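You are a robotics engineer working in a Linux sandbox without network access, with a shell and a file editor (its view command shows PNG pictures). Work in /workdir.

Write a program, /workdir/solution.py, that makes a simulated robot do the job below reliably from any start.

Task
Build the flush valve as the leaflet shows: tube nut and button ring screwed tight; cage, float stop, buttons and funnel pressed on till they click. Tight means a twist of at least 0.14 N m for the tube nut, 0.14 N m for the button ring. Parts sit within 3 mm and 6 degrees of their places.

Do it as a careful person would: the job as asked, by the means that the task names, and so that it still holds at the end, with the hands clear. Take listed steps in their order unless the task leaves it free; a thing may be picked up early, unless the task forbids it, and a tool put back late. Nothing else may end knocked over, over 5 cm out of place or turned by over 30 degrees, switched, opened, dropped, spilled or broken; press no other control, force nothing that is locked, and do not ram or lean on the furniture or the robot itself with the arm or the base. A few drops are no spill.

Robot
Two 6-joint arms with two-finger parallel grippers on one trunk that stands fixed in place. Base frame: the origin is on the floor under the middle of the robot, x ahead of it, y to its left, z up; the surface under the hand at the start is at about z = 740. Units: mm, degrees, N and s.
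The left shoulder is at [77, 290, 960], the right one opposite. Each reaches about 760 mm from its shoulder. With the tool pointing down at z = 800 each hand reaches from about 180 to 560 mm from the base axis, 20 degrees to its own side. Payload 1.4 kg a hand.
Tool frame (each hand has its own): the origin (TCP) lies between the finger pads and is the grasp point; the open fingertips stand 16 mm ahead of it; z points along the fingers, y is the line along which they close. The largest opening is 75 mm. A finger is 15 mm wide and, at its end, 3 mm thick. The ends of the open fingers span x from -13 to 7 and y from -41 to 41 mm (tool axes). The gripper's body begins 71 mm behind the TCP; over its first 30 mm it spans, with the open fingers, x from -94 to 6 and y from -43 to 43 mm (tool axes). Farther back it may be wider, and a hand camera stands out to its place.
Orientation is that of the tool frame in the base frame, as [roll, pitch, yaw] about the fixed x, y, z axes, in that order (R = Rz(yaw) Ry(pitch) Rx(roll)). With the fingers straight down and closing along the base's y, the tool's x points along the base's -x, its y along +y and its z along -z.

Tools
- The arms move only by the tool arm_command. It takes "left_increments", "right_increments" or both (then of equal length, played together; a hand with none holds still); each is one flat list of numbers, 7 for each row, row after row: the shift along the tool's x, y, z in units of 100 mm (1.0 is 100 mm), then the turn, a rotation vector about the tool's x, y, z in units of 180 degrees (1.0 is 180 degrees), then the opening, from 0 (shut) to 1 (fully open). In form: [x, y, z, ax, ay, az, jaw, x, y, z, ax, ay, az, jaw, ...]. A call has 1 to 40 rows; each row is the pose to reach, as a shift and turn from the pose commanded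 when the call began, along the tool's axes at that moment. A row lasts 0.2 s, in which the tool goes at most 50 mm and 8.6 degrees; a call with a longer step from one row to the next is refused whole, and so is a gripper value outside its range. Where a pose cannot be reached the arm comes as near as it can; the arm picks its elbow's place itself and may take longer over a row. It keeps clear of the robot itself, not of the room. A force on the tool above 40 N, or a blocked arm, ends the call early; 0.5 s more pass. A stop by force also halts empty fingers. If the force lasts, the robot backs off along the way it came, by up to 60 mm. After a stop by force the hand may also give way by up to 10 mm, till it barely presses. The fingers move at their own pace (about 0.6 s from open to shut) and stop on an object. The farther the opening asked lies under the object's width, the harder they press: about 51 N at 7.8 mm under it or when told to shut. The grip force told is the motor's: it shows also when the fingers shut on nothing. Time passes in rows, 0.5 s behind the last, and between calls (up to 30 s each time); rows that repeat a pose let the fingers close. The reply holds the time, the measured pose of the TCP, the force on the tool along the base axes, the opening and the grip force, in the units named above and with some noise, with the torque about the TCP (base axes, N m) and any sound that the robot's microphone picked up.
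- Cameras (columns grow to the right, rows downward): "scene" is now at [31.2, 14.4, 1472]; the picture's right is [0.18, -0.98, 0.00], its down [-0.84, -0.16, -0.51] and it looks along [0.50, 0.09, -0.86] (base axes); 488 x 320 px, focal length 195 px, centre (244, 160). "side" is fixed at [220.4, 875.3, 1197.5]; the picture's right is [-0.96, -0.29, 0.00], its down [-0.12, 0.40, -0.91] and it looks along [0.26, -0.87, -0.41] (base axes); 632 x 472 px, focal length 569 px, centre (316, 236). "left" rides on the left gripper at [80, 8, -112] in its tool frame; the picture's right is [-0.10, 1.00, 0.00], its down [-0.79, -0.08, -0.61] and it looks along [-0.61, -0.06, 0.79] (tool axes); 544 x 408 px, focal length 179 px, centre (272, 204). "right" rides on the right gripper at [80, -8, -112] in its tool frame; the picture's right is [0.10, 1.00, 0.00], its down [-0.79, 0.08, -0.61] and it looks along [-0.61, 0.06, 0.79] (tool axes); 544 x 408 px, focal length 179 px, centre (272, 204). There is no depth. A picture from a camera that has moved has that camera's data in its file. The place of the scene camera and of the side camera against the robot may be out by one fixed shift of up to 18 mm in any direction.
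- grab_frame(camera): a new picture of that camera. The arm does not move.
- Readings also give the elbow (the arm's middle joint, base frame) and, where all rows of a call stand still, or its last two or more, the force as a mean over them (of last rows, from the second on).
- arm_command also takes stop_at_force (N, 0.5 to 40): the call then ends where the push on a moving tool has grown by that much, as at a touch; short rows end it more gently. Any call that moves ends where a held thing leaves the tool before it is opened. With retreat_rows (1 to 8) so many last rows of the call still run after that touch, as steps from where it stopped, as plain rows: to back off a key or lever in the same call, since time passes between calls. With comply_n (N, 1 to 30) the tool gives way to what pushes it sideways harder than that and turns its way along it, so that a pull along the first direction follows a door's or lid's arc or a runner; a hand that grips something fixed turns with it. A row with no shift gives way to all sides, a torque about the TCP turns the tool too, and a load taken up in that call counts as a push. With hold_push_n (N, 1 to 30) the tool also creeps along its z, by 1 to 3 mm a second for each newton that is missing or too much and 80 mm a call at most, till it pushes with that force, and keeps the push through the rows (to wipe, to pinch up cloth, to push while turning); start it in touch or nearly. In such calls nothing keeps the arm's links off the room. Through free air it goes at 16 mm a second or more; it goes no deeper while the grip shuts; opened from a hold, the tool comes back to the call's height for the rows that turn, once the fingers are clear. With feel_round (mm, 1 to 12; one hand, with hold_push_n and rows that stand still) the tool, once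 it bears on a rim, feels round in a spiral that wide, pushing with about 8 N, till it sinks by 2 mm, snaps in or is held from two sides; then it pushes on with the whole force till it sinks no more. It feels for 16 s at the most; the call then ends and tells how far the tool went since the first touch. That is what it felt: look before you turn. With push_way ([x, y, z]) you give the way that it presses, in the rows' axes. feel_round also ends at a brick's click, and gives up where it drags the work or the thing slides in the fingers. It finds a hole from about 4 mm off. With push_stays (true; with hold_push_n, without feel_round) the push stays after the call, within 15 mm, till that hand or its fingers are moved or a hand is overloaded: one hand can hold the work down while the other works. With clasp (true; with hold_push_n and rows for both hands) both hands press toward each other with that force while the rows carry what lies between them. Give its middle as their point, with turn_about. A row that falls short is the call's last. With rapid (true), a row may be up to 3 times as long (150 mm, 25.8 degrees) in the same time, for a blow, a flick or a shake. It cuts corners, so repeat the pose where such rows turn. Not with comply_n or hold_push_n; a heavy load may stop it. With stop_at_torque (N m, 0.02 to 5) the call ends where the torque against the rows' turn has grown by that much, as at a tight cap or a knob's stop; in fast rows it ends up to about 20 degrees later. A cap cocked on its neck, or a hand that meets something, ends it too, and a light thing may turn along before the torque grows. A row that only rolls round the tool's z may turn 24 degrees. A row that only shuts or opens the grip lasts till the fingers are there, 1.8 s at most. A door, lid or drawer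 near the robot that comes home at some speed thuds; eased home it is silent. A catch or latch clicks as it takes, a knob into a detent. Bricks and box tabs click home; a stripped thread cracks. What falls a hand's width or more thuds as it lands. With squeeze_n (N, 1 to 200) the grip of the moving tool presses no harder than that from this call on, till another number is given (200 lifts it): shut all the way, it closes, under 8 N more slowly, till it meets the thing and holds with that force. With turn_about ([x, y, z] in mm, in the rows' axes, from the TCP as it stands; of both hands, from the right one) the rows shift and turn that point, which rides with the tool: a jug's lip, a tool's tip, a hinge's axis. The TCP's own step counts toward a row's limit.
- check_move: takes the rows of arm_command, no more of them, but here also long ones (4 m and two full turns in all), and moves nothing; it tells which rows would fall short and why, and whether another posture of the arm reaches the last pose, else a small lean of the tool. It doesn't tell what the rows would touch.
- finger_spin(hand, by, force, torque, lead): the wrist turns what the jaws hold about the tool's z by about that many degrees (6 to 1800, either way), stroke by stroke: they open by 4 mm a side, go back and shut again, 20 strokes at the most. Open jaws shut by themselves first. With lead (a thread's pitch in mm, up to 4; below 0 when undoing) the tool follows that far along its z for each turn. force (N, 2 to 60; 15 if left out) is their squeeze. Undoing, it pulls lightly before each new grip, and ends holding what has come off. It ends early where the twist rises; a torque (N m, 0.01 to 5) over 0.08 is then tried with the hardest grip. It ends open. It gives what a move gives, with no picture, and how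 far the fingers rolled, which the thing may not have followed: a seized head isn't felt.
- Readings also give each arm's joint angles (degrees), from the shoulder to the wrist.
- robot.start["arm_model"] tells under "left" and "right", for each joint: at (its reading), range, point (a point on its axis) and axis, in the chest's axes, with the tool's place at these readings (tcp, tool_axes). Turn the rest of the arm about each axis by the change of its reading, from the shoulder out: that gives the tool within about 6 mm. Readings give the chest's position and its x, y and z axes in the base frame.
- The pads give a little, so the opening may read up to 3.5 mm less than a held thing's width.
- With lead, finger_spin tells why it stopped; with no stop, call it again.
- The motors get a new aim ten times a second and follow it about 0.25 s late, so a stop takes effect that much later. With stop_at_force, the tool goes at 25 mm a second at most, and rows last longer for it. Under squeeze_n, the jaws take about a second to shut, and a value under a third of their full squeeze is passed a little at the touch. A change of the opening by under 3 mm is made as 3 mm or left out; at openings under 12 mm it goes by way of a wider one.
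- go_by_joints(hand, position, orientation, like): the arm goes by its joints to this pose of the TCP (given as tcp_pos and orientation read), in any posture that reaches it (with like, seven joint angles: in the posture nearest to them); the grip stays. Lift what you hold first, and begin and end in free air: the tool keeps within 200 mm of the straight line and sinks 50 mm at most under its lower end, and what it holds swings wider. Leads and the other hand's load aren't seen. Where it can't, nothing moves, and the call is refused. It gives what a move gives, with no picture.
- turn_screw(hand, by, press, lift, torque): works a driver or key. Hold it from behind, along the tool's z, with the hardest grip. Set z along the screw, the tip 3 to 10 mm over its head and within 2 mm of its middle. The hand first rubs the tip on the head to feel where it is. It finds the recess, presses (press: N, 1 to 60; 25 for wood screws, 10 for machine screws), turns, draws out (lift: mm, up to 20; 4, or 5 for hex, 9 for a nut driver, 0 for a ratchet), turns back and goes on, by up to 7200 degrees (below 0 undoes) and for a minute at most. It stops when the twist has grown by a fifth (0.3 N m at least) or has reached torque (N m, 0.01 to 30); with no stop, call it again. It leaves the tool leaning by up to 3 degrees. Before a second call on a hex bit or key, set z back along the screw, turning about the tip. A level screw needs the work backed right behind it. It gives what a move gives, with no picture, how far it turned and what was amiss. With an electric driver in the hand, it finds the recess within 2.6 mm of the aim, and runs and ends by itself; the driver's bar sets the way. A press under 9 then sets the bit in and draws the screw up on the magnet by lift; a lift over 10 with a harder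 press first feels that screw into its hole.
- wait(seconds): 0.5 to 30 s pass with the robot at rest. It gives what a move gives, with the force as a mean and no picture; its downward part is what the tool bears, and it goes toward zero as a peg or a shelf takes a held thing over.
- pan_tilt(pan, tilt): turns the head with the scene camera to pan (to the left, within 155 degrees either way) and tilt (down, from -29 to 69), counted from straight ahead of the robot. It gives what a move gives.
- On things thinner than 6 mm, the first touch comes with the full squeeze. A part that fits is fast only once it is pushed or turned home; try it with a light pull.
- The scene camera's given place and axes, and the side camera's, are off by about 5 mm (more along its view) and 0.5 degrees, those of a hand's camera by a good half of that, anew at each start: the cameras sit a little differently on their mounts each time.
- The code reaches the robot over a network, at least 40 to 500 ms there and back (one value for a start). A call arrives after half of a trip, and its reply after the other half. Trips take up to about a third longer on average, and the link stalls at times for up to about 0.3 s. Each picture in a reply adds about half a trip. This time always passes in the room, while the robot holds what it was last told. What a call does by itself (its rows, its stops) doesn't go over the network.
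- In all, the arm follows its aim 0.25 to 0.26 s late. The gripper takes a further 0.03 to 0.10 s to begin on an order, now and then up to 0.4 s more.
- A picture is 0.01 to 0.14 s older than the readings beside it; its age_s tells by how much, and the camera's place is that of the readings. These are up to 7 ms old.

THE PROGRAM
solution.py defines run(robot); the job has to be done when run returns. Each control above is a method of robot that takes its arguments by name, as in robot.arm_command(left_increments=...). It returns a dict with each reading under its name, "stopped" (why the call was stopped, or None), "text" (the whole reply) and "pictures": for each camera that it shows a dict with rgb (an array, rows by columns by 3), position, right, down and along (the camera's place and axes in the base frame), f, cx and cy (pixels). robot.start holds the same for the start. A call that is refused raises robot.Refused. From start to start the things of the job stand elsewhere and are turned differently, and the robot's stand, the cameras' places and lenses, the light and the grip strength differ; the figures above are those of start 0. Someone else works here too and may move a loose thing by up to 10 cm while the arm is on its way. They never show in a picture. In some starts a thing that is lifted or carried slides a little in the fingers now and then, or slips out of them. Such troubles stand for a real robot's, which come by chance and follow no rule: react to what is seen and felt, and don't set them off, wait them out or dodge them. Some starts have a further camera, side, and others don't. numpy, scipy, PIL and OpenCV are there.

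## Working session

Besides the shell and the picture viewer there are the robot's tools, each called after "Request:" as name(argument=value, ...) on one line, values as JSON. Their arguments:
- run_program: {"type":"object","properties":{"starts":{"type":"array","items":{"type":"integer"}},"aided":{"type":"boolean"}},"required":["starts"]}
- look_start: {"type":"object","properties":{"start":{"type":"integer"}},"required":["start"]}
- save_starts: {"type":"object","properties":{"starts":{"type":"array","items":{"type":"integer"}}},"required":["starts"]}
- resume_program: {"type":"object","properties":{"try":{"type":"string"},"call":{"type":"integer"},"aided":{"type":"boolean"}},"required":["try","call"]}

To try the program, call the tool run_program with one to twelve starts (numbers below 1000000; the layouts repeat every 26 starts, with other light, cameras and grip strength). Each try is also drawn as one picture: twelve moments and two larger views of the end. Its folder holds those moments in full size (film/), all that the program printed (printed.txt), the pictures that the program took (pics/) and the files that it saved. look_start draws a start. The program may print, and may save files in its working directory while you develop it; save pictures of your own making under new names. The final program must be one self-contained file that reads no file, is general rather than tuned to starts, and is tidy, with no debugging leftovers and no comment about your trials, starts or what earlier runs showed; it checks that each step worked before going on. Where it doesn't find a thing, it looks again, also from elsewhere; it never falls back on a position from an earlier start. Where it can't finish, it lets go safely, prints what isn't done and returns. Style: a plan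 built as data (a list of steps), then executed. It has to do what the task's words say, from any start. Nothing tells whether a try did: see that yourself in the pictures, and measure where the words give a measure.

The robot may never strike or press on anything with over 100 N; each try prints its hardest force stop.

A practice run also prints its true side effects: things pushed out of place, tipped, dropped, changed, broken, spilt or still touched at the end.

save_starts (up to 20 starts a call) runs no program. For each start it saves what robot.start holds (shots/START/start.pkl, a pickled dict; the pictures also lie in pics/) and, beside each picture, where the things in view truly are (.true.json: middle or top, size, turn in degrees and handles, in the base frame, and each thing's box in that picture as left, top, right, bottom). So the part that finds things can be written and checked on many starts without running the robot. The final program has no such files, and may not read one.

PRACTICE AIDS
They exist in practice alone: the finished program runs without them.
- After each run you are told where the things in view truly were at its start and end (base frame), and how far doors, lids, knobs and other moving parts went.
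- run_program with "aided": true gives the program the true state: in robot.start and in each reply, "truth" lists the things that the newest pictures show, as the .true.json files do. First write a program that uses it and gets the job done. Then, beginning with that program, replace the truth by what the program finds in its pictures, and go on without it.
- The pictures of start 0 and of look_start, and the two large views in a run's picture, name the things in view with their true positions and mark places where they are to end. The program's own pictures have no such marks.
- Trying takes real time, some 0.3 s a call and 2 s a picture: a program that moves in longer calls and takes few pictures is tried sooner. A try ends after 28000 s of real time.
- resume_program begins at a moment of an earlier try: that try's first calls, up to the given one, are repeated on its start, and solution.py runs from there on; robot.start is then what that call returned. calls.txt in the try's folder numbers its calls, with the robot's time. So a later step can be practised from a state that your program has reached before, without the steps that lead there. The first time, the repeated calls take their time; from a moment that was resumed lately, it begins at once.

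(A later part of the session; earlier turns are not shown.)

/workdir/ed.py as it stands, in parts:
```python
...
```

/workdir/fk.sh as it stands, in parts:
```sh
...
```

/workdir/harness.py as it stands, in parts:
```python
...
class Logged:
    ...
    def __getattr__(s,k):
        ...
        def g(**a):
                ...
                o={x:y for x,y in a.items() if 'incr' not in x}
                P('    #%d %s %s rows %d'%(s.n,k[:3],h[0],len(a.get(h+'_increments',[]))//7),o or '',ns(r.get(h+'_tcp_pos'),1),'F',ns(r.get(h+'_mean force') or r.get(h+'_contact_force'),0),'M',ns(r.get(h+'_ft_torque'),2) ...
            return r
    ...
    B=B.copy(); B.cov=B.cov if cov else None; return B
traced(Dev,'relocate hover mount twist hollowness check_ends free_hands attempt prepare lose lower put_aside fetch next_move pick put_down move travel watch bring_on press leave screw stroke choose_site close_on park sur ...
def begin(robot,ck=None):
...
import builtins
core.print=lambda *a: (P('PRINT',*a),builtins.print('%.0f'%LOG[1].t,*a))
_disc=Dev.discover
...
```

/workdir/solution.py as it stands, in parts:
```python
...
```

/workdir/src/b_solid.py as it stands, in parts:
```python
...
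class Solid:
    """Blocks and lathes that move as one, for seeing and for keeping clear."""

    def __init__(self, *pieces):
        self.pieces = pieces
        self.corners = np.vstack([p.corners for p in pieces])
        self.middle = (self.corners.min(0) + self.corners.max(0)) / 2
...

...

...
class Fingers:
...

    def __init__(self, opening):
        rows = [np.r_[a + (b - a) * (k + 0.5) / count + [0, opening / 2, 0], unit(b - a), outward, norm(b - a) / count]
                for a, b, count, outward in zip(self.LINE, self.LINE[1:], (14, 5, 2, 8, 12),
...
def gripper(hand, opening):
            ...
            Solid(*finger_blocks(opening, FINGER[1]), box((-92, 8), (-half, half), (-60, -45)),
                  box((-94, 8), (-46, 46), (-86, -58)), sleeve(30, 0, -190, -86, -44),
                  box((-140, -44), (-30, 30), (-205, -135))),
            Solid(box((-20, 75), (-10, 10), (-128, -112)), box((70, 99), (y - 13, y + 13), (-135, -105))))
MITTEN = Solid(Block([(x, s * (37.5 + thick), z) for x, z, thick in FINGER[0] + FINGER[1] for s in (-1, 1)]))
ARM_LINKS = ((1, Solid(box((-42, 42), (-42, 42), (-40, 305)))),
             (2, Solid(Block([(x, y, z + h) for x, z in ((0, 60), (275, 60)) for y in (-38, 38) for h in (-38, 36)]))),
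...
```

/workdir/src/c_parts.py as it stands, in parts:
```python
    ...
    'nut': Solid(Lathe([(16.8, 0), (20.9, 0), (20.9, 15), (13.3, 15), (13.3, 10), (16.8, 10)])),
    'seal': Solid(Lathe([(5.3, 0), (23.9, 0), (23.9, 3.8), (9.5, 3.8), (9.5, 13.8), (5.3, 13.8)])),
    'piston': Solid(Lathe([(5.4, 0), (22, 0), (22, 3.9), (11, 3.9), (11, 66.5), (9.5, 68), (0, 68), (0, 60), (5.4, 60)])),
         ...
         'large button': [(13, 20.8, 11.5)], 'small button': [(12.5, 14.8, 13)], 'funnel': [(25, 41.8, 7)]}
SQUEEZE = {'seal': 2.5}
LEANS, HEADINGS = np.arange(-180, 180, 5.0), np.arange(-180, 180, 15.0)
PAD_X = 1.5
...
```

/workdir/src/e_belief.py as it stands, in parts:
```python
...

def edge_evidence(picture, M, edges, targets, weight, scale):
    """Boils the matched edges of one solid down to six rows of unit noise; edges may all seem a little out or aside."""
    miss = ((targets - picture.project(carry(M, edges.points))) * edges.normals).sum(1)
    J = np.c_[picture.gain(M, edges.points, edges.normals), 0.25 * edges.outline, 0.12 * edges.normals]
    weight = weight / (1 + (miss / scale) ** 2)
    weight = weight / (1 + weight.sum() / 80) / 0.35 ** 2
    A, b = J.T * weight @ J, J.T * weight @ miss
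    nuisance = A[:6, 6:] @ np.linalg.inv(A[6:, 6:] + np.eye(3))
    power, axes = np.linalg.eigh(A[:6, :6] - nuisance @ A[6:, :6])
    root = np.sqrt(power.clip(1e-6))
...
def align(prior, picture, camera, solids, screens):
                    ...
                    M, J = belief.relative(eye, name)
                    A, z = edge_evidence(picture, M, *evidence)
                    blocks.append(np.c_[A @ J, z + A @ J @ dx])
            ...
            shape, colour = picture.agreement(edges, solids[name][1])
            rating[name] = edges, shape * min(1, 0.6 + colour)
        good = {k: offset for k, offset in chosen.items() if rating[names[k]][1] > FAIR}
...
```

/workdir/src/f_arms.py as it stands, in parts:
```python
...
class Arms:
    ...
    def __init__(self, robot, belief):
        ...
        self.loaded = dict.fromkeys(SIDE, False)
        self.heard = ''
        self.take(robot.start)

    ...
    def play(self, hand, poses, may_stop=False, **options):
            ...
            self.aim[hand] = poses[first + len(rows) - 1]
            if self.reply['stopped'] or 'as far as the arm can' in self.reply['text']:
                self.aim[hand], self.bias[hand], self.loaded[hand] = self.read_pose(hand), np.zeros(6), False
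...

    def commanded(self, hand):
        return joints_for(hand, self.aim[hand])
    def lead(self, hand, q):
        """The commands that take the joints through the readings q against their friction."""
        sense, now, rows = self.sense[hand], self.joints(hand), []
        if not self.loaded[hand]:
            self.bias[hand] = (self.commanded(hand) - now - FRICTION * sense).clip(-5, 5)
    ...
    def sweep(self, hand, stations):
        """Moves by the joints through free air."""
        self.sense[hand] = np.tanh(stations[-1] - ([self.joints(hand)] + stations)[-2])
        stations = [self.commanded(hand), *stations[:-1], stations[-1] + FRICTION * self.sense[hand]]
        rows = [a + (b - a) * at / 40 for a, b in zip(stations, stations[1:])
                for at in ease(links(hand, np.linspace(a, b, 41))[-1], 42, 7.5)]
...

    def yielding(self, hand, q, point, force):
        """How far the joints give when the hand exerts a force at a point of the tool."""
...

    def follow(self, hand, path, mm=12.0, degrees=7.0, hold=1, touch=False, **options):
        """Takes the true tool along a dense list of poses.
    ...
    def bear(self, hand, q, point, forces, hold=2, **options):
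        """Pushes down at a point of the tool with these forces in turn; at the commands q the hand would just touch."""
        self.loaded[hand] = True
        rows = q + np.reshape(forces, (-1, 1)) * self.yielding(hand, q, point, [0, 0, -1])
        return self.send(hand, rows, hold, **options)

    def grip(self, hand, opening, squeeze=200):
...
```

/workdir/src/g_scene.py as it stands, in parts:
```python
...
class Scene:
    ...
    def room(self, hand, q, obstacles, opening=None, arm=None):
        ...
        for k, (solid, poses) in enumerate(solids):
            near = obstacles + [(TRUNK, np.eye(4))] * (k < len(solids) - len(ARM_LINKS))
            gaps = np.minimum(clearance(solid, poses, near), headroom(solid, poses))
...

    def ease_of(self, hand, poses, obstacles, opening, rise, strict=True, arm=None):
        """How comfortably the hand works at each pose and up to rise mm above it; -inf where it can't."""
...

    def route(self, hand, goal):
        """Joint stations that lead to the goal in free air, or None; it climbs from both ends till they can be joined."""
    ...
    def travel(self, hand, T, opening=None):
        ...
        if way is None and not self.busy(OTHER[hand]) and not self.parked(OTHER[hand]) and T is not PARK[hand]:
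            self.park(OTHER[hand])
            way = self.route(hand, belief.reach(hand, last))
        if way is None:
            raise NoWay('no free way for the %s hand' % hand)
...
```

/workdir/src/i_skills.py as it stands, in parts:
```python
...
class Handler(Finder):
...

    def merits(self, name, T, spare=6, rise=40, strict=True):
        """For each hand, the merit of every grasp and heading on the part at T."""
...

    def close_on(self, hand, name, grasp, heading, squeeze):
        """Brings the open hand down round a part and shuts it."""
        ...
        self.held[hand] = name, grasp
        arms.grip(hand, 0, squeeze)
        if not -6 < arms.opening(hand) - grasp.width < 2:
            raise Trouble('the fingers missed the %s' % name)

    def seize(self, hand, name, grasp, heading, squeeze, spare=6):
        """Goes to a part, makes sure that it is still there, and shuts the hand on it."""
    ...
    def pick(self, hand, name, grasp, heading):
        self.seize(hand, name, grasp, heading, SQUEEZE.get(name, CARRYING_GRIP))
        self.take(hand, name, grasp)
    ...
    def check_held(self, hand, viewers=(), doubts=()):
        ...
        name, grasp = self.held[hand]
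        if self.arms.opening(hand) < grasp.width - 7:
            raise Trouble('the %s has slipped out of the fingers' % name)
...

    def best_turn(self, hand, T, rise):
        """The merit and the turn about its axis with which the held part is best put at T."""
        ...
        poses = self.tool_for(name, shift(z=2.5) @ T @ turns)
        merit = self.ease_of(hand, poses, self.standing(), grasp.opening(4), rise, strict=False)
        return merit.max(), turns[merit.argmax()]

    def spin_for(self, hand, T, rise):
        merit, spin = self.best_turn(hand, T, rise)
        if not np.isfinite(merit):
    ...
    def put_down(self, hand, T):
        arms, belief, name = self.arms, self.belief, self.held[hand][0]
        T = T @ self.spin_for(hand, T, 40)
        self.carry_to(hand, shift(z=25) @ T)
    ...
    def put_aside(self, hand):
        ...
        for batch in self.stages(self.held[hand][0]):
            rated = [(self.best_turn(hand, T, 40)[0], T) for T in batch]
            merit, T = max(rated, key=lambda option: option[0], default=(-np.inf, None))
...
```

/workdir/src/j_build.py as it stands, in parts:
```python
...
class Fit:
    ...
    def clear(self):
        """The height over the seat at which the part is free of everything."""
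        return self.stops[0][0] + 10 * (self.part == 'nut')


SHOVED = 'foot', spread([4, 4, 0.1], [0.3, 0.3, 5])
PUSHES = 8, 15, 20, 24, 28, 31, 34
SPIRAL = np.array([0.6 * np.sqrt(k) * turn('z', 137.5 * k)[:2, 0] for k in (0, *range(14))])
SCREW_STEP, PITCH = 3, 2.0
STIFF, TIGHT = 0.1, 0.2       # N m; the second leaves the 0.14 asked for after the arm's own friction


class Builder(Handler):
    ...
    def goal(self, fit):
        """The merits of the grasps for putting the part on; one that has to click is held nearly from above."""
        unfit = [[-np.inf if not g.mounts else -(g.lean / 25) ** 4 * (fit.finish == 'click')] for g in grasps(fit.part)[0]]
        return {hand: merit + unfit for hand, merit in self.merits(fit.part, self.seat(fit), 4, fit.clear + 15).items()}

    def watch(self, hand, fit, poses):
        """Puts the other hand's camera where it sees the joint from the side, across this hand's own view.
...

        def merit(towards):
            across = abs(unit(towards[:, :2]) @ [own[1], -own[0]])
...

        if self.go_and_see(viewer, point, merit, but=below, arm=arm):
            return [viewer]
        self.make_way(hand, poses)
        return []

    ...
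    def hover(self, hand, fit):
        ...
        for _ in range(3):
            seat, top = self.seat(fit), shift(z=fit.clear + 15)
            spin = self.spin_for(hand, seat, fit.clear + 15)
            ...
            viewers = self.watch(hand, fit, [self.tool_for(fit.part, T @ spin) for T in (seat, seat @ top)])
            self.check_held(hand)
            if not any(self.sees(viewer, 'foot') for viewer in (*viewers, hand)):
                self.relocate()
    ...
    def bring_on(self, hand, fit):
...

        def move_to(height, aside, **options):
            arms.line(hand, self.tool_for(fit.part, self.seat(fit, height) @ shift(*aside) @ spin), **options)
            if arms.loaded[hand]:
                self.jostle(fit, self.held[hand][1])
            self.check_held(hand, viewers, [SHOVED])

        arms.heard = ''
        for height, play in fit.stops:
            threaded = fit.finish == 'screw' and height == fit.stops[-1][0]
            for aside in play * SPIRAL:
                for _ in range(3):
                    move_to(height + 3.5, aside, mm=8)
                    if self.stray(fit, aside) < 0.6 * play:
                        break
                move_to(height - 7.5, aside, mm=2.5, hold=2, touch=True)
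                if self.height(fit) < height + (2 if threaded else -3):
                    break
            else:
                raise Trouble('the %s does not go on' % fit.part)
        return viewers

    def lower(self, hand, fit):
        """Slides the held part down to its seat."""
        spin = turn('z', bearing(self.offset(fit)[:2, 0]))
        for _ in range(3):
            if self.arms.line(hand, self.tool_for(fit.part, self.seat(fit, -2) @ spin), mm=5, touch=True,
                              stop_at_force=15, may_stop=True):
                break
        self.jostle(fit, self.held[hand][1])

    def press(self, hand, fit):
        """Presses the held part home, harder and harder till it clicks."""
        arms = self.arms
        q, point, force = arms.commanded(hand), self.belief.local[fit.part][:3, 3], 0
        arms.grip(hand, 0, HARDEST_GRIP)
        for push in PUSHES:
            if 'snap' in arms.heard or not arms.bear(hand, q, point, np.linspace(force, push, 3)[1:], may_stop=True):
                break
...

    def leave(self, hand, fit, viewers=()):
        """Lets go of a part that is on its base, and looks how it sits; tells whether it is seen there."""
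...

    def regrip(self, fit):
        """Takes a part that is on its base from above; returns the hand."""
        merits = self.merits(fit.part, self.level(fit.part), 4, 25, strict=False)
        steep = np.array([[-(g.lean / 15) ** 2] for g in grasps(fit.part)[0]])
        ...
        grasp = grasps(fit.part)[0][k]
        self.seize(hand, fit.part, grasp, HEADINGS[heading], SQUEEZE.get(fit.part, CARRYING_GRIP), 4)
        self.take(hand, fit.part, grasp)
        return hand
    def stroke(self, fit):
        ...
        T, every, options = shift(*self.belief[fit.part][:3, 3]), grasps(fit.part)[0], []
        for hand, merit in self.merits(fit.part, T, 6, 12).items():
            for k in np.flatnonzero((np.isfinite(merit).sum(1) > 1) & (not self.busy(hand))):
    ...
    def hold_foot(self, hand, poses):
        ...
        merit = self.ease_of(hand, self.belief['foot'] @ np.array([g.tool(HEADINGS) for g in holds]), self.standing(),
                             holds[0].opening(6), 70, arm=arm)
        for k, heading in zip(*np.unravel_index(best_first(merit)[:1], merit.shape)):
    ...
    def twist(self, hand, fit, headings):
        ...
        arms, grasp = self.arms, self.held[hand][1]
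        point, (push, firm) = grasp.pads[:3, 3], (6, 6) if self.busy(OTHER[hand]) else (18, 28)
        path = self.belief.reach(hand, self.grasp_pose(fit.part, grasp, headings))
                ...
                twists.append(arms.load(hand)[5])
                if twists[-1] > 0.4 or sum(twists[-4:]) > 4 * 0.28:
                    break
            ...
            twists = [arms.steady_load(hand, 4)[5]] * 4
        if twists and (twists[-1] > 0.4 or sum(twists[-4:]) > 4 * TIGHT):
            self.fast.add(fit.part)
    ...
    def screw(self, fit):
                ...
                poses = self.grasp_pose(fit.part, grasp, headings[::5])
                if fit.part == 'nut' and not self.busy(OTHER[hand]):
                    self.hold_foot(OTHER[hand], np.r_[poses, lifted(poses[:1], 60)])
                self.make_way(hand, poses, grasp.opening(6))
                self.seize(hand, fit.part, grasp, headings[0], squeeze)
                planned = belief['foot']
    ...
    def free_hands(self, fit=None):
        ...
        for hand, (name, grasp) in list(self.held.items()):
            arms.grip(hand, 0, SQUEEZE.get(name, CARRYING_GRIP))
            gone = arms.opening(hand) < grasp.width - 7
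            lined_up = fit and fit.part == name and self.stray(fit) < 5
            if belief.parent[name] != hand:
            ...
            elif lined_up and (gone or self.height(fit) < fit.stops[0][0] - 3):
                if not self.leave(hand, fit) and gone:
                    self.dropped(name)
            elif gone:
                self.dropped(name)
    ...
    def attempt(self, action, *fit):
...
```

```bash
cd /workdir && cp -r src src_bak8 && cat > e1.py <<'E'
from ed import *
# arm model
sub('b_solid.py',"""sleeve(30, 0, -190, -86, -44),
                  box((-140, -44), (-30, 30), (-205, -135))),""","sleeve(30, 0, -190, -86, -44)),")
cut('b_solid.py',"ARM_LINKS = ","TRUNK =","""ARM_LINKS = ((3, Solid(box((-34, 34), (-38, 38), (-75, 32)), box((0, 90), (-33, 33), (-108, -38)))),
             (2, Solid(Block([(x, y, z + h) for x, z in ((0, 60), (275, 60)) for y in (-38, 38) for h in (-38, 36)]))),
             (1, Solid(box((-46, 46), (-52, 52), (-40, 315)))))
""")
sub('b_solid.py','''    """Blocks and lathes that move as one, for seeing and for keeping clear."""

    def __init__(self, *pieces):
        self.pieces = pieces
''','''    """Blocks and lathes that move as one, for seeing and for keeping clear; give is the share by which it may squash."""

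    def __init__(self, *pieces, give=0.0):
        self.pieces, self.give = pieces, give
''')
sub('b_solid.py',"    def __init__(self, opening):\n        rows","    give = 0.0\n\n    def __init__(self, opening):\n        rows")
sub('c_parts.py',"(5.3, 13.8)])),","(5.3, 13.8)]), give=0.04),")
sub('c_parts.py',"SQUEEZE = {'seal': 2.5}\n","")
sub('e_belief.py',"def edge_evidence(picture, M, edges, targets, weight, scale):","def edge_evidence(picture, M, give, edges, targets, weight, scale):")
sub('e_belief.py',"""    J = np.c_[picture.gain(M, edges.points, edges.normals), 0.25 * edges.outline, 0.12 * edges.normals]
""","""    J = picture.gain(M, edges.points, edges.normals)
    J = np.c_[J, 0.25 * edges.outline, 0.12 * edges.normals, give * J[:, [0, 0, 1, 1]] * edges.points[:, [0, 1, 0, 1]]]
""")
sub('e_belief.py',"np.eye(3))\n    power","np.eye(7))\n    power")
sub('e_belief.py',"edge_evidence(picture, M, *evidence)","edge_evidence(picture, M, solids[name][0].give, *evidence)")
sub('e_belief.py',"rating[name] = edges, shape * min(1, 0.6 + colour)","rating[name] = edges, shape * min(1, 0.6 + colour) * (1.2 if solids[name][1] == 'chrome' else 1)")
# arms
sub('f_arms.py',"""        self.heard = ''
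""","""        self.astray = set()                                    # hands whose commanded pose is only roughly known
        self.heard = ''
""")
cut('f_arms.py',"            if self.reply['stopped'] or 'as far","    def commanded","""            if self.reply['stopped']:
                self.start_afresh(hand)
                if not may_stop:
                    raise Trouble(self.reply['stopped'])
                return False
            if 'as far as the arm can' in self.reply['text']:
                self.astray.add(hand)
                return False
        return True

    def start_afresh(self, hand):
        \"\"\"Takes the pose that is read for the one that is commanded.\"\"\"
        self.aim[hand], self.loaded[hand] = self.read_pose(hand), False
        self.bias[hand], self.sense[hand] = np.zeros((2, 6))
        self.astray.discard(hand)

""")
sub('f_arms.py',"""        sense, now, rows = self.sense[hand], self.joints(hand), []
""","""        if hand in self.astray and not self.loaded[hand]:
            self.start_afresh(hand)
        sense, now, rows = self.sense[hand], self.joints(hand), []
""")
sub('f_arms.py','''        """Moves by the joints through free air."""
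''','''        """Moves by the joints through free air."""
        if hand in self.astray:
            self.start_afresh(hand)
''')
cut('f_arms.py',"    def yielding","    def follow",'''    def pushing(self, hand, q, point, force):
        """The commands with which a point of the tool pushes down with a force, where at q it would just touch."""
        points, axes, T = joint_screws(hand, q)
        return q - force * COMPLIANCE * np.cross(axes, carry(T, point)[..., None, :] - points)[..., 2] / 1000

''')
sub('f_arms.py','''        """Pushes down at a point of the tool with these forces in turn; at the commands q the hand would just touch."""
        self.loaded[hand] = True
        rows = q + np.reshape(forces, (-1, 1)) * self.yielding(hand, q, point, [0, 0, -1])
        return self.send(hand, rows, hold, **options)
''','''        """Pushes down with these forces in turn."""
        self.loaded[hand] = True
        return self.send(hand, self.pushing(hand, q, point, np.reshape(forces, (-1, 1))), hold, **options)
''')
# scene
sub('g_scene.py',"(k < len(solids) - len(ARM_LINKS))","(k < len(solids) - 2)")
cut('g_scene.py',"    def ease_of","    def route",'''    def ease_of(self, hand, poses, obstacles, opening, rise=40, strict=True, push=0, arm=None):
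        """How comfortably the hand works at each pose, up to rise mm above it, and pushing down; -inf where it can't."""
        merit, flat = np.full(poses.shape[:-2], -np.inf), poses.reshape(-1, 4, 4)
        k = np.flatnonzero((flat[:, 2, 2] < 0.1) & (abs(flat[:, 2, 1]) < 0.55))
        q, raised = self.belief.reach(hand, flat[k]), self.belief.reach(hand, lifted(flat[k], rise))
        pressed = self.arms.pushing(hand, q, [0, 0, 12], push)
        margin = np.min([joint_margin(q), joint_margin(raised), joint_margin(pressed) + 4], axis=0)
        keep = (margin > (7 if strict else 1)) & (abs(q - raised).max(1) < 60)
        keep &= np.all([headroom(solid, flat[k]) > 0.5 for solid in gripper(hand, opening)], axis=0)
        k, margin = k[keep], margin[keep]
        gap = self.room(hand, q[keep], obstacles, opening, self.other_arm(hand) if self.busy(OTHER[hand]) else arm)
        for solid, T in self.arm_solids(hand, pressed[keep], opening)[:-2] if push else ():
            gap = np.minimum(gap, clearance(solid, T, [(TRUNK, np.eye(4))], ARM_MARGIN))
        slant = ((180 - tilt(flat[k])) / 40) ** 2 + 4 * abs(flat[k, 2, 1])
        cost = 12 / gap.clip(0.5, 15) + 12 / margin.clip(1, 30) + slant
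        merit.flat[k] = np.where(gap > (3 if strict else 0.5), -cost, -np.inf)
        return merit

    def grasp_merits(self, hand, name, T, spare, **needs):
        """Rates every grasp and heading for the part at T."""
        (every, clear), obstacles = grasps(name), self.standing([name])
        merit = np.full(clear.shape, -np.inf)
        for width in {g.width for g in every}:
            rows = [k for k, g in enumerate(every) if g.width == width and clear[k].any()]
            poses = T @ np.array([every[k].tool(HEADINGS) for k in rows])
            usable = clear[rows]
            rated = np.full(usable.shape, -np.inf)
            rated[usable] = self.ease_of(hand, poses[usable], obstacles, every[rows[0]].opening(spare), **needs)
            merit[rows] = rated
        return merit

''')
# skills
cut('i_skills.py',"    def merits","    # ----",'''    def merits(self, name, T, spare=6, strict=True, **needs):
        """For each hand, the merit of every grasp and heading on the part at T."""
        return {hand: self.grasp_merits(hand, name, T, spare, strict=strict and self.whim < 1, **needs)
                + self.whim * self.random.normal(size=(len(grasps(name)[0]), 1)) for hand in SIDE}

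''')
sub('i_skills.py','''    def close_on(self''','''    def clamp(self, hand, squeeze=CARRYING_GRIP):
        """Shuts the hand on its part; one that gives is only just pinched, so that it stays round."""
        name, grasp = self.held[hand]
        self.arms.grip(hand, grasp.width - 1 if SHAPES[name].give else 0, squeeze)

    def holds(self, hand):
        return self.arms.opening(hand) > self.held[hand][1].width - 6

    def close_on(self''')
sub('i_skills.py',"""        arms.grip(hand, 0, squeeze)
        if not -6 < arms.opening(hand) - grasp.width < 2:""","""        self.clamp(hand, squeeze)
        if not self.holds(hand) or arms.opening(hand) > grasp.width + 2:""")
sub('i_skills.py',"def seize(self, hand, name, grasp, heading, squeeze, spare=6):","def seize(self, hand, name, grasp, heading, squeeze=CARRYING_GRIP, spare=6):")
sub('i_skills.py',"self.seize(hand, name, grasp, heading, SQUEEZE.get(name, CARRYING_GRIP))","self.seize(hand, name, grasp, heading)")
sub('i_skills.py',"if self.arms.opening(hand) < grasp.width - 7:","if not self.holds(hand):")
sub('i_skills.py',"def best_turn(self, hand, T, rise):","def best_turn(self, hand, T, **needs):")
sub('i_skills.py',"grasp.opening(4), rise, strict=False)","grasp.opening(4), strict=False, **needs)")
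sub('i_skills.py',"""    def spin_for(self, hand, T, rise):
        merit, spin = self.best_turn(hand, T, rise)""","""    def spin_for(self, hand, T, **needs):
        merit, spin = self.best_turn(hand, T, **needs)""")
sub('i_skills.py',"self.spin_for(hand, T, 40)","self.spin_for(hand, T)")
sub('i_skills.py',"self.best_turn(hand, T, 40)","self.best_turn(hand, T)")
# build
sub('j_build.py','''        return self.stops[0][0] + 10 * (self.part == 'nut')
''','''        return self.stops[0][0] + 10 * (self.part == 'nut')

    @property
    def needs(self):
        """How far the hand has to rise over the seat, and how hard it has to push there."""
        return dict(rise=self.clear + 15, push=PUSHES[-1] * (self.finish == 'click'))
''')
sub('j_build.py',"self.merits(fit.part, self.seat(fit), 4, fit.clear + 15)","self.merits(fit.part, self.seat(fit), 4, **fit.needs)")
sub('j_build.py',"-(g.lean / 25) ** 4","-(g.lean / 20) ** 4")
cut('j_build.py',"    def watch(self","        def merit(towards)",'''    def watch(self, hand, fit, spin):
        """Puts the other hand's camera where it sees the joint from the side, across this hand's own view.

        Returns the hands that watch.
        """
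        viewer, belief = OTHER[hand], self.belief
        point = self.seat(fit, fit.stops[-1][0] + 4)[:3, 3]
        poses = self.tool_for(fit.part, self.seat(fit, np.array([fit.stops[-1][0] + 4, -2, fit.needs['rise']])) @ spin)
        q = list(belief.reach(hand, poses))
        q += [self.arms.pushing(hand, q[1], [0, 0, 12], fit.needs['push'])] * (fit.finish == 'click')
        arm = [solid for joints in q for solid in self.arm_solids(hand, joints)]
        own = unit((carry(poses[0], belief.local[hand + ' camera'][:3, 3]) - point)[:2])
        below = ['foot'] + [name for name in self.parts() if norm(belief[name][:2, 3] - point[:2]) < 15]

''')
sub('j_build.py',"""        if self.go_and_see(viewer, point, merit, but=below, arm=arm):
            return [viewer]
        self.make_way(hand, poses)
""","""        if self.go_and_see(viewer, point, merit, distances=(130, 170, 220, 290), but=below, arm=arm):
            return [viewer]
        self.park(viewer)
""")
cut('j_build.py',"            seat, top = self.seat","            self.check_held(hand)\n            if not any","""            seat = self.seat(fit)
            spin = self.spin_for(hand, seat, **fit.needs)
            self.carry_to(hand, self.seat(fit, fit.needs['rise']) @ spin)
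            viewers = self.watch(hand, fit, spin)
""")
cut('j_build.py',"        def move_to(height","    def press",'''        def move_to(height, aside, **options):
            if not arms.line(hand, self.tool_for(fit.part, self.seat(fit, height) @ shift(*aside) @ spin), **options):
                if not viewers:
                    raise Trouble('the %s hand falls short of the seat' % hand)
                self.park(viewers.pop())
            if arms.loaded[hand]:
                self.jostle(fit, self.held[hand][1])
            self.check_held(hand, viewers, [SHOVED])

        def sinks_to(height, aside, lag):
            move_to(height, aside, mm=2.5, hold=2, touch=True)
            return self.height(fit) < height + lag

        arms.heard = ''
        for height, play in fit.stops:
            lag = 9.5 if fit.finish == 'screw' and height == fit.stops[-1][0] else 4.5
            for aside in play * SPIRAL:
                for _ in range(3):
                    move_to(height + 3.5, aside, mm=8)
                    if self.stray(fit, aside) < 0.6 * play:
                        break
                if sinks_to(height - 7.5, aside, lag) and (height < 20 or sinks_to(height - 15, (0, 0), lag)):
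                    break
            else:
                raise Trouble('the %s does not go on' % fit.part)
        return viewers

    def lower(self, hand, fit):
        """Slides the held part down to its seat in stages, as long as it follows."""
        spin = turn('z', bearing(self.offset(fit)[:2, 0]))
        for height in np.arange(-2, max(self.height(fit) - 2, 0), 13)[::-1]:
            self.arms.line(hand, self.tool_for(fit.part, self.seat(fit, height) @ spin), mm=5, touch=True)
            if self.height(fit) > height + 7:
                break
        self.jostle(fit, self.held[hand][1])

''')
cut('j_build.py',"    def leave(self","    def regrip",'''    def look_on_base(self, fit, viewers, heights):
        """Looks at which of these heights over its seat a part is; tells whether the pictures allow any of them."""
        belief, pictures = self.belief, [(self.shoot(viewer), viewer) for viewer in viewers]
        before, spin, outcomes = belief.copy(), turn('z', bearing(belief.local[fit.part][:2, 0])), []
        for height in heights:
            belief.become(before.copy())
            belief.put(fit.part, fit.base, shift(fit.seat[0], 0, fit.seat[1] + height) @ spin, spread([0.4, 0.4, 1], 1))
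            ratings = [self.study(*picture, SHOVED, (fit.part, spread([0.5, 0.5, 5], 3))) for picture in pictures]
            shares = [rating[fit.part][1] for rating in ratings if fit.part in rating]
            outcomes.append((max(shares, default=FAIR) + 0.1 * (height == heights[0]), belief.copy()))
        share, best = max(outcomes, key=lambda outcome: outcome[0])
        belief.become(best)
        return share > FAIR + 0.09

    def leave(self, hand, fit, viewers=()):
        """Lets go of a part that is on its base, and looks whether it stays there or slides down."""
        height = max(self.height(fit), 0)
        likely = 0 if fit.finish == 'rest' or fit.part in self.fast else min(height, fit.stops[-1][0])
        heights = [likely] + [height] * (height > likely + 4)
        self.belief.attach(fit.part, fit.base)
        self.let_go(hand, rise=25)
        viewers = hand, *viewers
        for _ in range(3):
            if self.look_on_base(fit, viewers, heights) or fit.part in self.fast:
                return
            viewers = [self.overlook(self.seat(fit, 10)[:3, 3], 35, self.family('foot')) or hand]
        self.dropped(fit.part)
        raise Trouble('the %s is not on its base' % fit.part)

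''')
sub('j_build.py',"self.merits(fit.part, self.level(fit.part), 4, 25, strict=False)","self.merits(fit.part, self.level(fit.part), 4, strict=False, rise=25, push=fit.needs['push'])")
sub('j_build.py',"""        self.seize(hand, fit.part, grasp, HEADINGS[heading], SQUEEZE.get(fit.part, CARRYING_GRIP), 4)
""","""        self.park(OTHER[hand])
        self.seize(hand, fit.part, grasp, HEADINGS[heading], spare=4)
""")
sub('j_build.py',"self.merits(fit.part, T, 6, 12).items()","self.merits(fit.part, T, rise=12, push=FIRM_PUSH).items()")
sub('j_build.py',"holds[0].opening(6), 70, arm=arm)","holds[0].opening(6), rise=70, arm=arm)")
sub('j_build.py',"(6, 6) if self.busy(OTHER[hand]) else (18, 28)","(6, 6) if self.busy(OTHER[hand]) else (18, FIRM_PUSH)")
sub('j_build.py',"""SCREW_STEP, PITCH = 3, 2.0
STIFF, TIGHT = 0.1, 0.2       # N m; the second leaves the 0.14 asked for after the arm's own friction
""","""SCREW_STEP, PITCH, FIRM_PUSH = 3, 2.0, 28
STIFF, TIGHT = 0.1, 0.2       # N m; the second leaves the 0.14 asked for after the arm's own friction


def tight(twists):
    \"\"\"Whether the twists of successive small steps show a tight thread: a hard stop, or a long run well over the mark.\"\"\"
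    return sum(twists[-1:]) > 2 * TIGHT or sum(twists[-4:]) / 4 > TIGHT * (1.4 if len(twists) < 14 else 1)
""")
sub('j_build.py',"if twists[-1] > 0.4 or sum(twists[-4:]) > 4 * 0.28:","if tight(twists):")
sub('j_build.py',"if twists and (twists[-1] > 0.4 or sum(twists[-4:]) > 4 * TIGHT):","if tight(twists):")
sub('j_build.py',"""                self.make_way(hand, poses, grasp.opening(6))
                self.seize""","""                self.park(OTHER[hand])
                self.seize""")
sub('j_build.py',"""                if fit.part == 'nut' and not self.busy(OTHER[hand]):
""","""                if fit.part == 'nut' and not self.busy(OTHER[hand]):
""")
cut('j_build.py',"            arms.grip(hand, 0, SQUEEZE","            lined_up =","""            self.clamp(hand)
            gone = not self.holds(hand)
""")
sub('j_build.py',"""                if not self.leave(hand, fit) and gone:
                    self.dropped(name)
""","""                self.leave(hand, fit)
""")
sub('j_build.py',"""            try:
                self.free_hands(*fit)
""","""            try:
                if self.table is not None:
                    self.furnish()
                self.free_hands(*fit)
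""")
E
python3 e1.py && python3 -c "import dv" && grep -n "yielding\|SQUEEZE" src/*.py *.py | grep -v "^core\|^e1" | head; cat fake.py tfake.py
```

```text
exp_screw.py:19:        ok=A.send(hand,qa+A.yielding(hand,qa,pt,[0,0,-12]),hold=0,stop_at_torque=.12)
exp_screw.py:22:        A.send(hand,[A.joints(hand)+A.yielding(hand,A.joints(hand),pt,[0,0,-3])])
"""kinematic stand-in for the robot, to catch exceptions before a run"""
from dv import *
class Fake:
    class Refused(Exception): pass
    def __init__(s,start):
        s.start=pickle.load(open(f'/workdir/shots/{start}/start.pkl','rb')); s.r=dict(s.start); s.T={h:readpose(s.r,h) for h in SIDE}; s.t=0
    def arm_command(s,**k):
        for h in SIDE:
            if h+'_increments' in k:
                R=np.reshape(k[h+'_increments'],(-1,7)); assert len(R)<=40; Ts=[np.eye(4)]+[exp(r[:6]*np.repeat([100,np.pi],3)) for r in R]
                for a,b in zip(Ts,Ts[1:]): x=log(inv(a)@b); assert norm(x[:3])<=50 and deg(norm(x[3:]))<=8.6,x
                s.T[h]=s.T[h]@Ts[-1]; s.t+=.2*len(R)+.6
                s.r={**s.r,h+'_tcp_pos':list(s.T[h][:3,3]),h+'_orientation':list(Rotation.from_matrix(s.T[h][:3,:3]).as_euler('xyz',degrees=True)),h+'_opening':R[-1,6]*75,'stopped':None,'time_s':s.t}
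        return s.r
    def grab_frame(s,camera):
        p=dict(s.start['pictures'][camera]); p['rgb']=p['rgb']*0+128
        C=s.T[camera]@inv(readpose(s.start,camera))@Picture(p).stated; p.update(position=C[:3,3],right=C[:3,0],down=C[:3,1],along=C[:3,2]); return {**s.r,'pictures':{camera:p}}
import sys,os
os.makedirs('/tmp/fk/x_start'+sys.argv[1],exist_ok=True); os.chdir('/tmp/fk/x_start'+sys.argv[1]); sys.path.insert(0,'/workdir')
from harness import *
from fake import Fake
import harness,exp_all as solution
st=int(sys.argv[1])
class F(Fake):
    def pan_tilt(s,**k): return s.r
    def wait(s,**k): return s.r
    def grab_frame(s,camera):
        if camera=='scene':
            if not glob.glob('/workdir/runs/00[89]_start%d/shots.pkl'%st): return {**s.r,'pictures':s.start['pictures']}
            return {**s.r,'pictures':{'scene':[x for x in pickle.load(open(glob.glob('/workdir/runs/00[89]_start%d/shots.pkl'%st)[0],'rb')) if x['cam']=='scene'][0]}}
        return super().grab_frame(camera)
    def arm_command(s,**k):
        r=super().arm_command(**k)
        for h in SIDE:
            if h+'_increments' in k and r[h+'_opening']<.1: r[h+'_opening']=W[0]
        return r
W=[0]
old=Dev.close_on
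def co(self,hand,name,grasp,*a): W[0]=grasp.width-1; return old(self,hand,name,grasp,*a)
Dev.close_on=co
def study(self,*a): return {n:(None,.9) for n in self.parts()}
Dev.study=study
Dev.sees=lambda *a: True
Dev.press=lambda s,h,f: s.fast.add(f.part)
Dev.look=lambda *a: {}
def scr(self,fit): P("STROKE",*[short(v) if k<2 else (v[0],v[-1]) for k,v in enumerate(self.stroke(fit))]); self.belief.local[fit.part][2,3]=fit.seat[1]; self.fast.add(fit.part)
if len(sys.argv)<3: Dev.screw=scr
solution.N=13; solution.run(F(st))
```

```bash
cd /workdir && python3 - <<'E'
import re
s=open('harness.py').read()
s=s.replace("ns([r.get(h+'_gripper_force')],0)","ns([r.get(h+'_gripper_force')],1)")
s=s.replace("core.print=lambda *a: (P('PRINT',*a),builtins.print('%.0f'%LOG[1].t,*a))","""class Abort(Exception): pass
LIMIT={'troubles':8,'time':3200}; COUNT=[0]
def _print(*a):
    P('PRINT',*a); builtins.print('%.0f'%LOG[1].t,*a); COUNT[0]+=a[0]=='Trouble:'
    if a[0]=='Trouble:' and (COUNT[0]>LIMIT['troubles'] or LOG[1].t>LIMIT['time']): raise Abort()
core.print=_print""")
s=s.replace("relocate hover mount","look_on_base relocate hover mount")
open('harness.py','w').write(s)
E
time ./fk.sh 0 1 2 3 4 5 6 7 14 19
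```

```text
== 0 T(370,45,740;yaw  |seal  l0T |foot  l10T |tube r20 |nut r-30 STROKE left G(h9.5 l-30) ((90.0), (15.0)) |seal l30 |piston l5 |ring float r35 |cage l95T l55T l10 TypeError: can't multiply sequence by non-int of type 'numpy.bool' 
== 1 T(340,-45,740;yaw |ring float l0T |foot  r-5T |tube r10 |nut r-30 STROKE right G(h9.5 l-25) ((30.0), (-90.0)) |seal r-15 |piston l-5 |ring float r10 |cage l-50T r10 TypeError: can't multiply sequence by non-int of type 'numpy.bool' 
== 2 T(325,-45,740;yaw |small button l-90T |foot  l15T |tube r20 |nut r-30 STROKE right G(h9.5 l-25) ((30.0), (-90.0)) |seal r-15 |piston l0 |ring float r-30 |cage l55T r10 TypeError: can't multiply sequence by non-int of type 'numpy.bool' 
== 3 T(385,165,740;yaw |ring float l0T |foot  r25T |tube r40 |nut l40T l-30 STROKE left G(h9.5 l-25) ((60.0), (-30.0)) |seal l-15 |piston l0 |ring float l10 |cage l-45T l5 TypeError: can't multiply sequence by non-int of type 'numpy.bool' 
== 4 T(355,75,740;yaw  |piston  l0T |foot  l5T |tube r25 |nut r-30 STROKE left G(h9.5 l-25) ((90.0), (-30.0)) |seal l-15 |piston l5 |ring float l10 |cage l-45T l10 TypeError: can't multiply sequence by non-int of type 'numpy.bool' 
== 5 T(370,-105,740;ya |foot  l20T |tube r60 |nut r-25 STROKE right G(h9.5 l-25) ((30.0), (-105.0)) |seal l-30 |piston l25 |ring float l35 |cage l-45T r10 TypeError: can't multiply sequence by non-int of type 'numpy.bool' 
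== 6 T(325,30,740;yaw  |large button l0T |foot  l0T |tube r15 |nut l-30 STROKE left G(h9.5 l-30) ((90.0), (0.0)) |seal l-15 |piston l25 |ring float l10 |cage l125T r-45T l10 TypeError: can't multiply sequence by non-int of type 'numpy.bool' 
== 7 T(280,30,740;yaw  |nut  l0T |foot  l10T |tube r25 |nut l-30 STROKE left G(h9.5 l-30) ((75.0), (-30.0)) |seal l-15 |piston r0 |ring float l10 |cage l75T l5 TypeError: can't multiply sequence by non-int of type 'numpy.bool' 
== 14 T(430,135,740;yaw |seal  l0T |foot  l10T |tube r40 |nut l-30 STROKE left G(h9.5 l-30) ((105.0), (45.0)) |seal l30 |piston l15 |ring float l10 |cage l-45T l10 TypeError: can't multiply sequence by non-int of type 'numpy.bool' 
== 19 T(355,-75,740;yaw |side float l0T |small button r90T |foot  r0T |tube r0 |nut r-30 STROKE right G(h9.5 l-25) ((30.0), (-90.0)) |seal r-15 |piston l0 |ring float r10 |cage l65T r10 TypeError: can't multiply sequence by non-int of type 'numpy.bool' 
real	2m21.580s
user	4m27.915s
sys	0m1.020s
```

```bash
cd /workdir && python3 - <<'E'
from ed import *
sub('j_build.py',"heights = [likely] + [height] * (height > likely + 4)","heights = [likely, height] if height > likely + 4 else [likely]")
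sub('j_build.py',"rise=12, push=FIRM_PUSH)","rise=12, push=FIRM_PUSH * (fit.part != 'nut'))")
E
time ./fk.sh 0 3 6 7 14 19; grep -h "> twist" runs/023_start{7,14,19}/log.txt | awk '{print $4,$5,$6}' | uniq -c
```

```text
== 0 T(370,45,740;yaw  |seal  l0T |foot  l10T |tube r20 |nut r-30 STROKE left G(h9.5 l-30) ((90.0), (15.0)) |seal l30 |piston l5 |ring float r35 |cage l95T l55T l10 |side float l0 |float stop l5 |cover r35T l20 |button ring r15 STROKE left G(h9.5 l10) ((15.0), (-135.0)) |small button r-40 |large button l30 |funnel r50T l10 
== 3 T(385,165,740;yaw |ring float l0T |foot  r25T |tube r40 |nut l40T l-30 STROKE left G(h9.5 l-25) ((60.0), (-30.0)) |seal l-15 |piston l0 |ring float l10 |cage l-45T l5 |side float l0 |float stop l45T l0 |cover r30 |button ring l30 STROKE left G(h9.5 l5) ((30.0), (-120.0)) |small button l-40 |large button r35T l10 |funnel r0T l5 
== 6 T(325,30,740;yaw  |large button l0T |foot  l0T |tube r15 |nut l-30 STROKE left G(h9.5 l-30) ((90.0), (0.0)) |seal l-15 |piston l25 |ring float l10 |cage l125T r-45T l10 |side float l0 |float stop l0 |cover r10 |button ring l5 STROKE left G(h9.5 l5) ((15.0), (-135.0)) |small button r90T r-40 |large button l10 |funnel l20 
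== 7 T(280,30,740;yaw  |nut  l0T |foot  l10T |tube r25 |nut l-30 STROKE left G(h9.5 l-35) ((90.0), (-15.0)) |seal l-15 |piston r0 |ring float l10 |cage l75T l5 |side float l0 |float stop l5 |cover r10 |button ring r-5 STROKE left G(h9.5 l0) ((15.0), (-90.0)) |small button l90T r-40 |large button l5 |funnel r-10 
== 14 T(430,135,740;yaw |seal  l0T |foot  l10T |tube r40 |nut l-30 STROKE left G(h9.5 l-30) ((105.0), (45.0)) |seal l30 |piston l15 |ring float l10 |cage l-45T l10 |side float l45 |float stop l45T l5 |cover r30 |button ring r30 STROKE left G(h9.5 l10) ((45.0), (-105.0)) |small button r90T l-40 |large button l30 |funnel r45T l10 
== 19 T(355,-75,740;yaw |side float l0T |small button r90T |foot  r0T |tube r0 |nut r-30 STROKE right G(h9.5 l-25) ((30.0), (-90.0)) |seal r-15 |piston l0 |ring float r10 |cage l65T r10 |side float r0 |float stop r5 |cover r10 |button ring r0 STROKE right G(h9.5 l5) ((135.0), (-15.0)) |small button r85T l-40 |large button r-10 |funnel r5 
     15 left nut [90..15]
      8 left button ring
     25 left nut [90..45]
     11 left nut [75..-30]
      8 left button ring
real	3m2.549s
user	5m48.748s
sys	0m0.837s
```

```bash
cd /workdir && grep -E "next_move|> put_down" runs/023_start22/log.txt | tail -12 | cut -c1-150; cat > t32.py <<'E'
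from harness import *
from fake import Fake
st=int(sys.argv[1]); os.chdir('/tmp')
S=begin(Fake(st),'/tmp/fk/x_start%d/ck_button_ring.pkl'%st); fit=PLAN[10]; name=fit.part
ev=grasps(name)[0]
def show(tag,m): print(tag,{h[0]:[(int(ev[k].lean),round(float(v),1)) for k,v in enumerate(m[h].max(1)) if np.isfinite(v)] for h in SIDE})
show('start',S.merits(name,S.level(name))); show('goal',S.goal(fit))
b=next(S.stages(name))
for T in b[:2]: show(short(T),S.merits(name,T))
E
python3 t32.py 0
```

```text
1492.4 > next_move small button ((None,.))
1492.4 < next_move (right,G(h12.5 l90),0.00,T(372,-37,747;yaw 135 tilt 90),False) cpu 1.4
1508.0 > put_down right T(372,-37,747;yaw 135 tilt 90)
1530.9 > next_move small button ((None,.))
1530.9 < next_move (left,G(h12.5 l-40),-180.00,None,True) cpu 0.8
1611.5 > next_move large button ((None,.))
1611.5 < next_move (left,G(h13 l10),-90.00,None,True) cpu 0.3
1688.8 > next_move funnel ((None,.))
1688.8 < next_move (left,G(h25 l40),-15.00,T(395,0,740;yaw 0 tilt 0),False) cpu 0.9
1703.1 > put_down left T(395,0,740;yaw 0 tilt 0)
1719.2 > next_move funnel ((None,.))
1719.2 < next_move (left,G(h25 l10),-120.00,None,True) cpu 0.2
start {'l': [(-60, -3.5), (-55, -3.5), (-50, -4.0), (-45, -4.6), (-40, -5.3)], 'r': [(-115, -2.5), (-110, -1.9), (-105, -1.6), (-100, -1.4), (-95, -1.3), (-90, -1.3), (-85, -1.4), (-80, -1.5), (-75, -1.8), (-70, -2.0), (-65, -2.4), (-60, -2.8), (-55, -3.3), (-50, -3.8), (-45, -4.5), (-40, -5.2)]}
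goal {'l': [(-35, -14.0), (-30, -7.8), (-25, -4.8), (-20, -3.2), (-15, -2.4), (-10, -2.0), (-5, -2.0), (0, -2.0), (5, -1.8), (10, -1.9), (15, -2.2), (20, -2.9), (25, -4.4), (30, -7.2), (35, -11.6), (40, -18.4), (45, -28.2), (50, -41.9), (55, -61.5), (60, -85.8), (65, -116.7)], 'r': [(-45, -30.5), (-40, -19.7), (-35, -11.9), (-30, -7.4), (-25, -4.7), (-20, -3.1), (-15, -2.4), (-10, -2.1), (-5, -2.2), (0, -2.7), (10, -1.9), (15, -1.8), (20, -2.4), (25, -4.0), (30, -6.8), (35, -11.3), (40, -18.2), (45, -28.1), (50, -41.8), (55, -60.3), (60, -84.5), (65, -115.7), (70, -154.8), (75, -203.4), (80, -263.0)]}
T(335,-90,740;yaw 0 tilt 0) {'l': [(-30, -2.1), (-25, -1.7), (-20, -1.5), (-15, -1.4), (-10, -1.3), (-5, -1.2), (0, -1.2), (5, -1.3), (10, -1.3), (15, -1.3), (20, -1.5), (25, -1.6), (30, -1.8), (35, -2.0), (40, -2.2), (45, -2.5), (50, -2.8)], 'r': [(-35, -2.7), (-30, -1.8), (-25, -1.6), (-20, -1.4), (-15, -1.3), (-10, -1.3), (-5, -1.2), (0, -1.2), (5, -1.2), (10, -1.3), (15, -1.3), (20, -1.5), (25, -1.6), (30, -1.8), (35, -2.0), (40, -2.2), (45, -2.5), (50, -2.8)]}
T(395,195,740;yaw 0 tilt 0) {'l': [(-35, -2.7), (-30, -1.8), (-25, -1.6), (-20, -1.4), (-15, -1.3), (-10, -1.3), (-5, -1.2), (0, -1.2), (5, -1.2), (10, -1.3), (15, -1.3), (20, -1.5), (25, -1.6), (30, -1.8), (35, -2.0), (40, -2.2), (45, -2.5), (50, -2.8)], 'r': [(30, -2.2), (35, -2.2), (40, -2.2), (45, -2.5), (50, -2.8)]}
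```

```bash
cd /workdir && cat > exp_seal.py <<'E'
import sys; sys.path.insert(0,'/workdir')
from harness import *
LIMIT['troubles']=2
def run(robot):
    S=begin(robot); B=S.belief
    try:
        quick_start(S,number()%26)
        rest(S,2,True,4)
    except Exception: S.save('fail'); P(traceback.format_exc()); print(traceback.format_exc()[-200:])
E
cp exp_seal.py solution.py; python3 -c "import dv"
```

```text
(no output)
```

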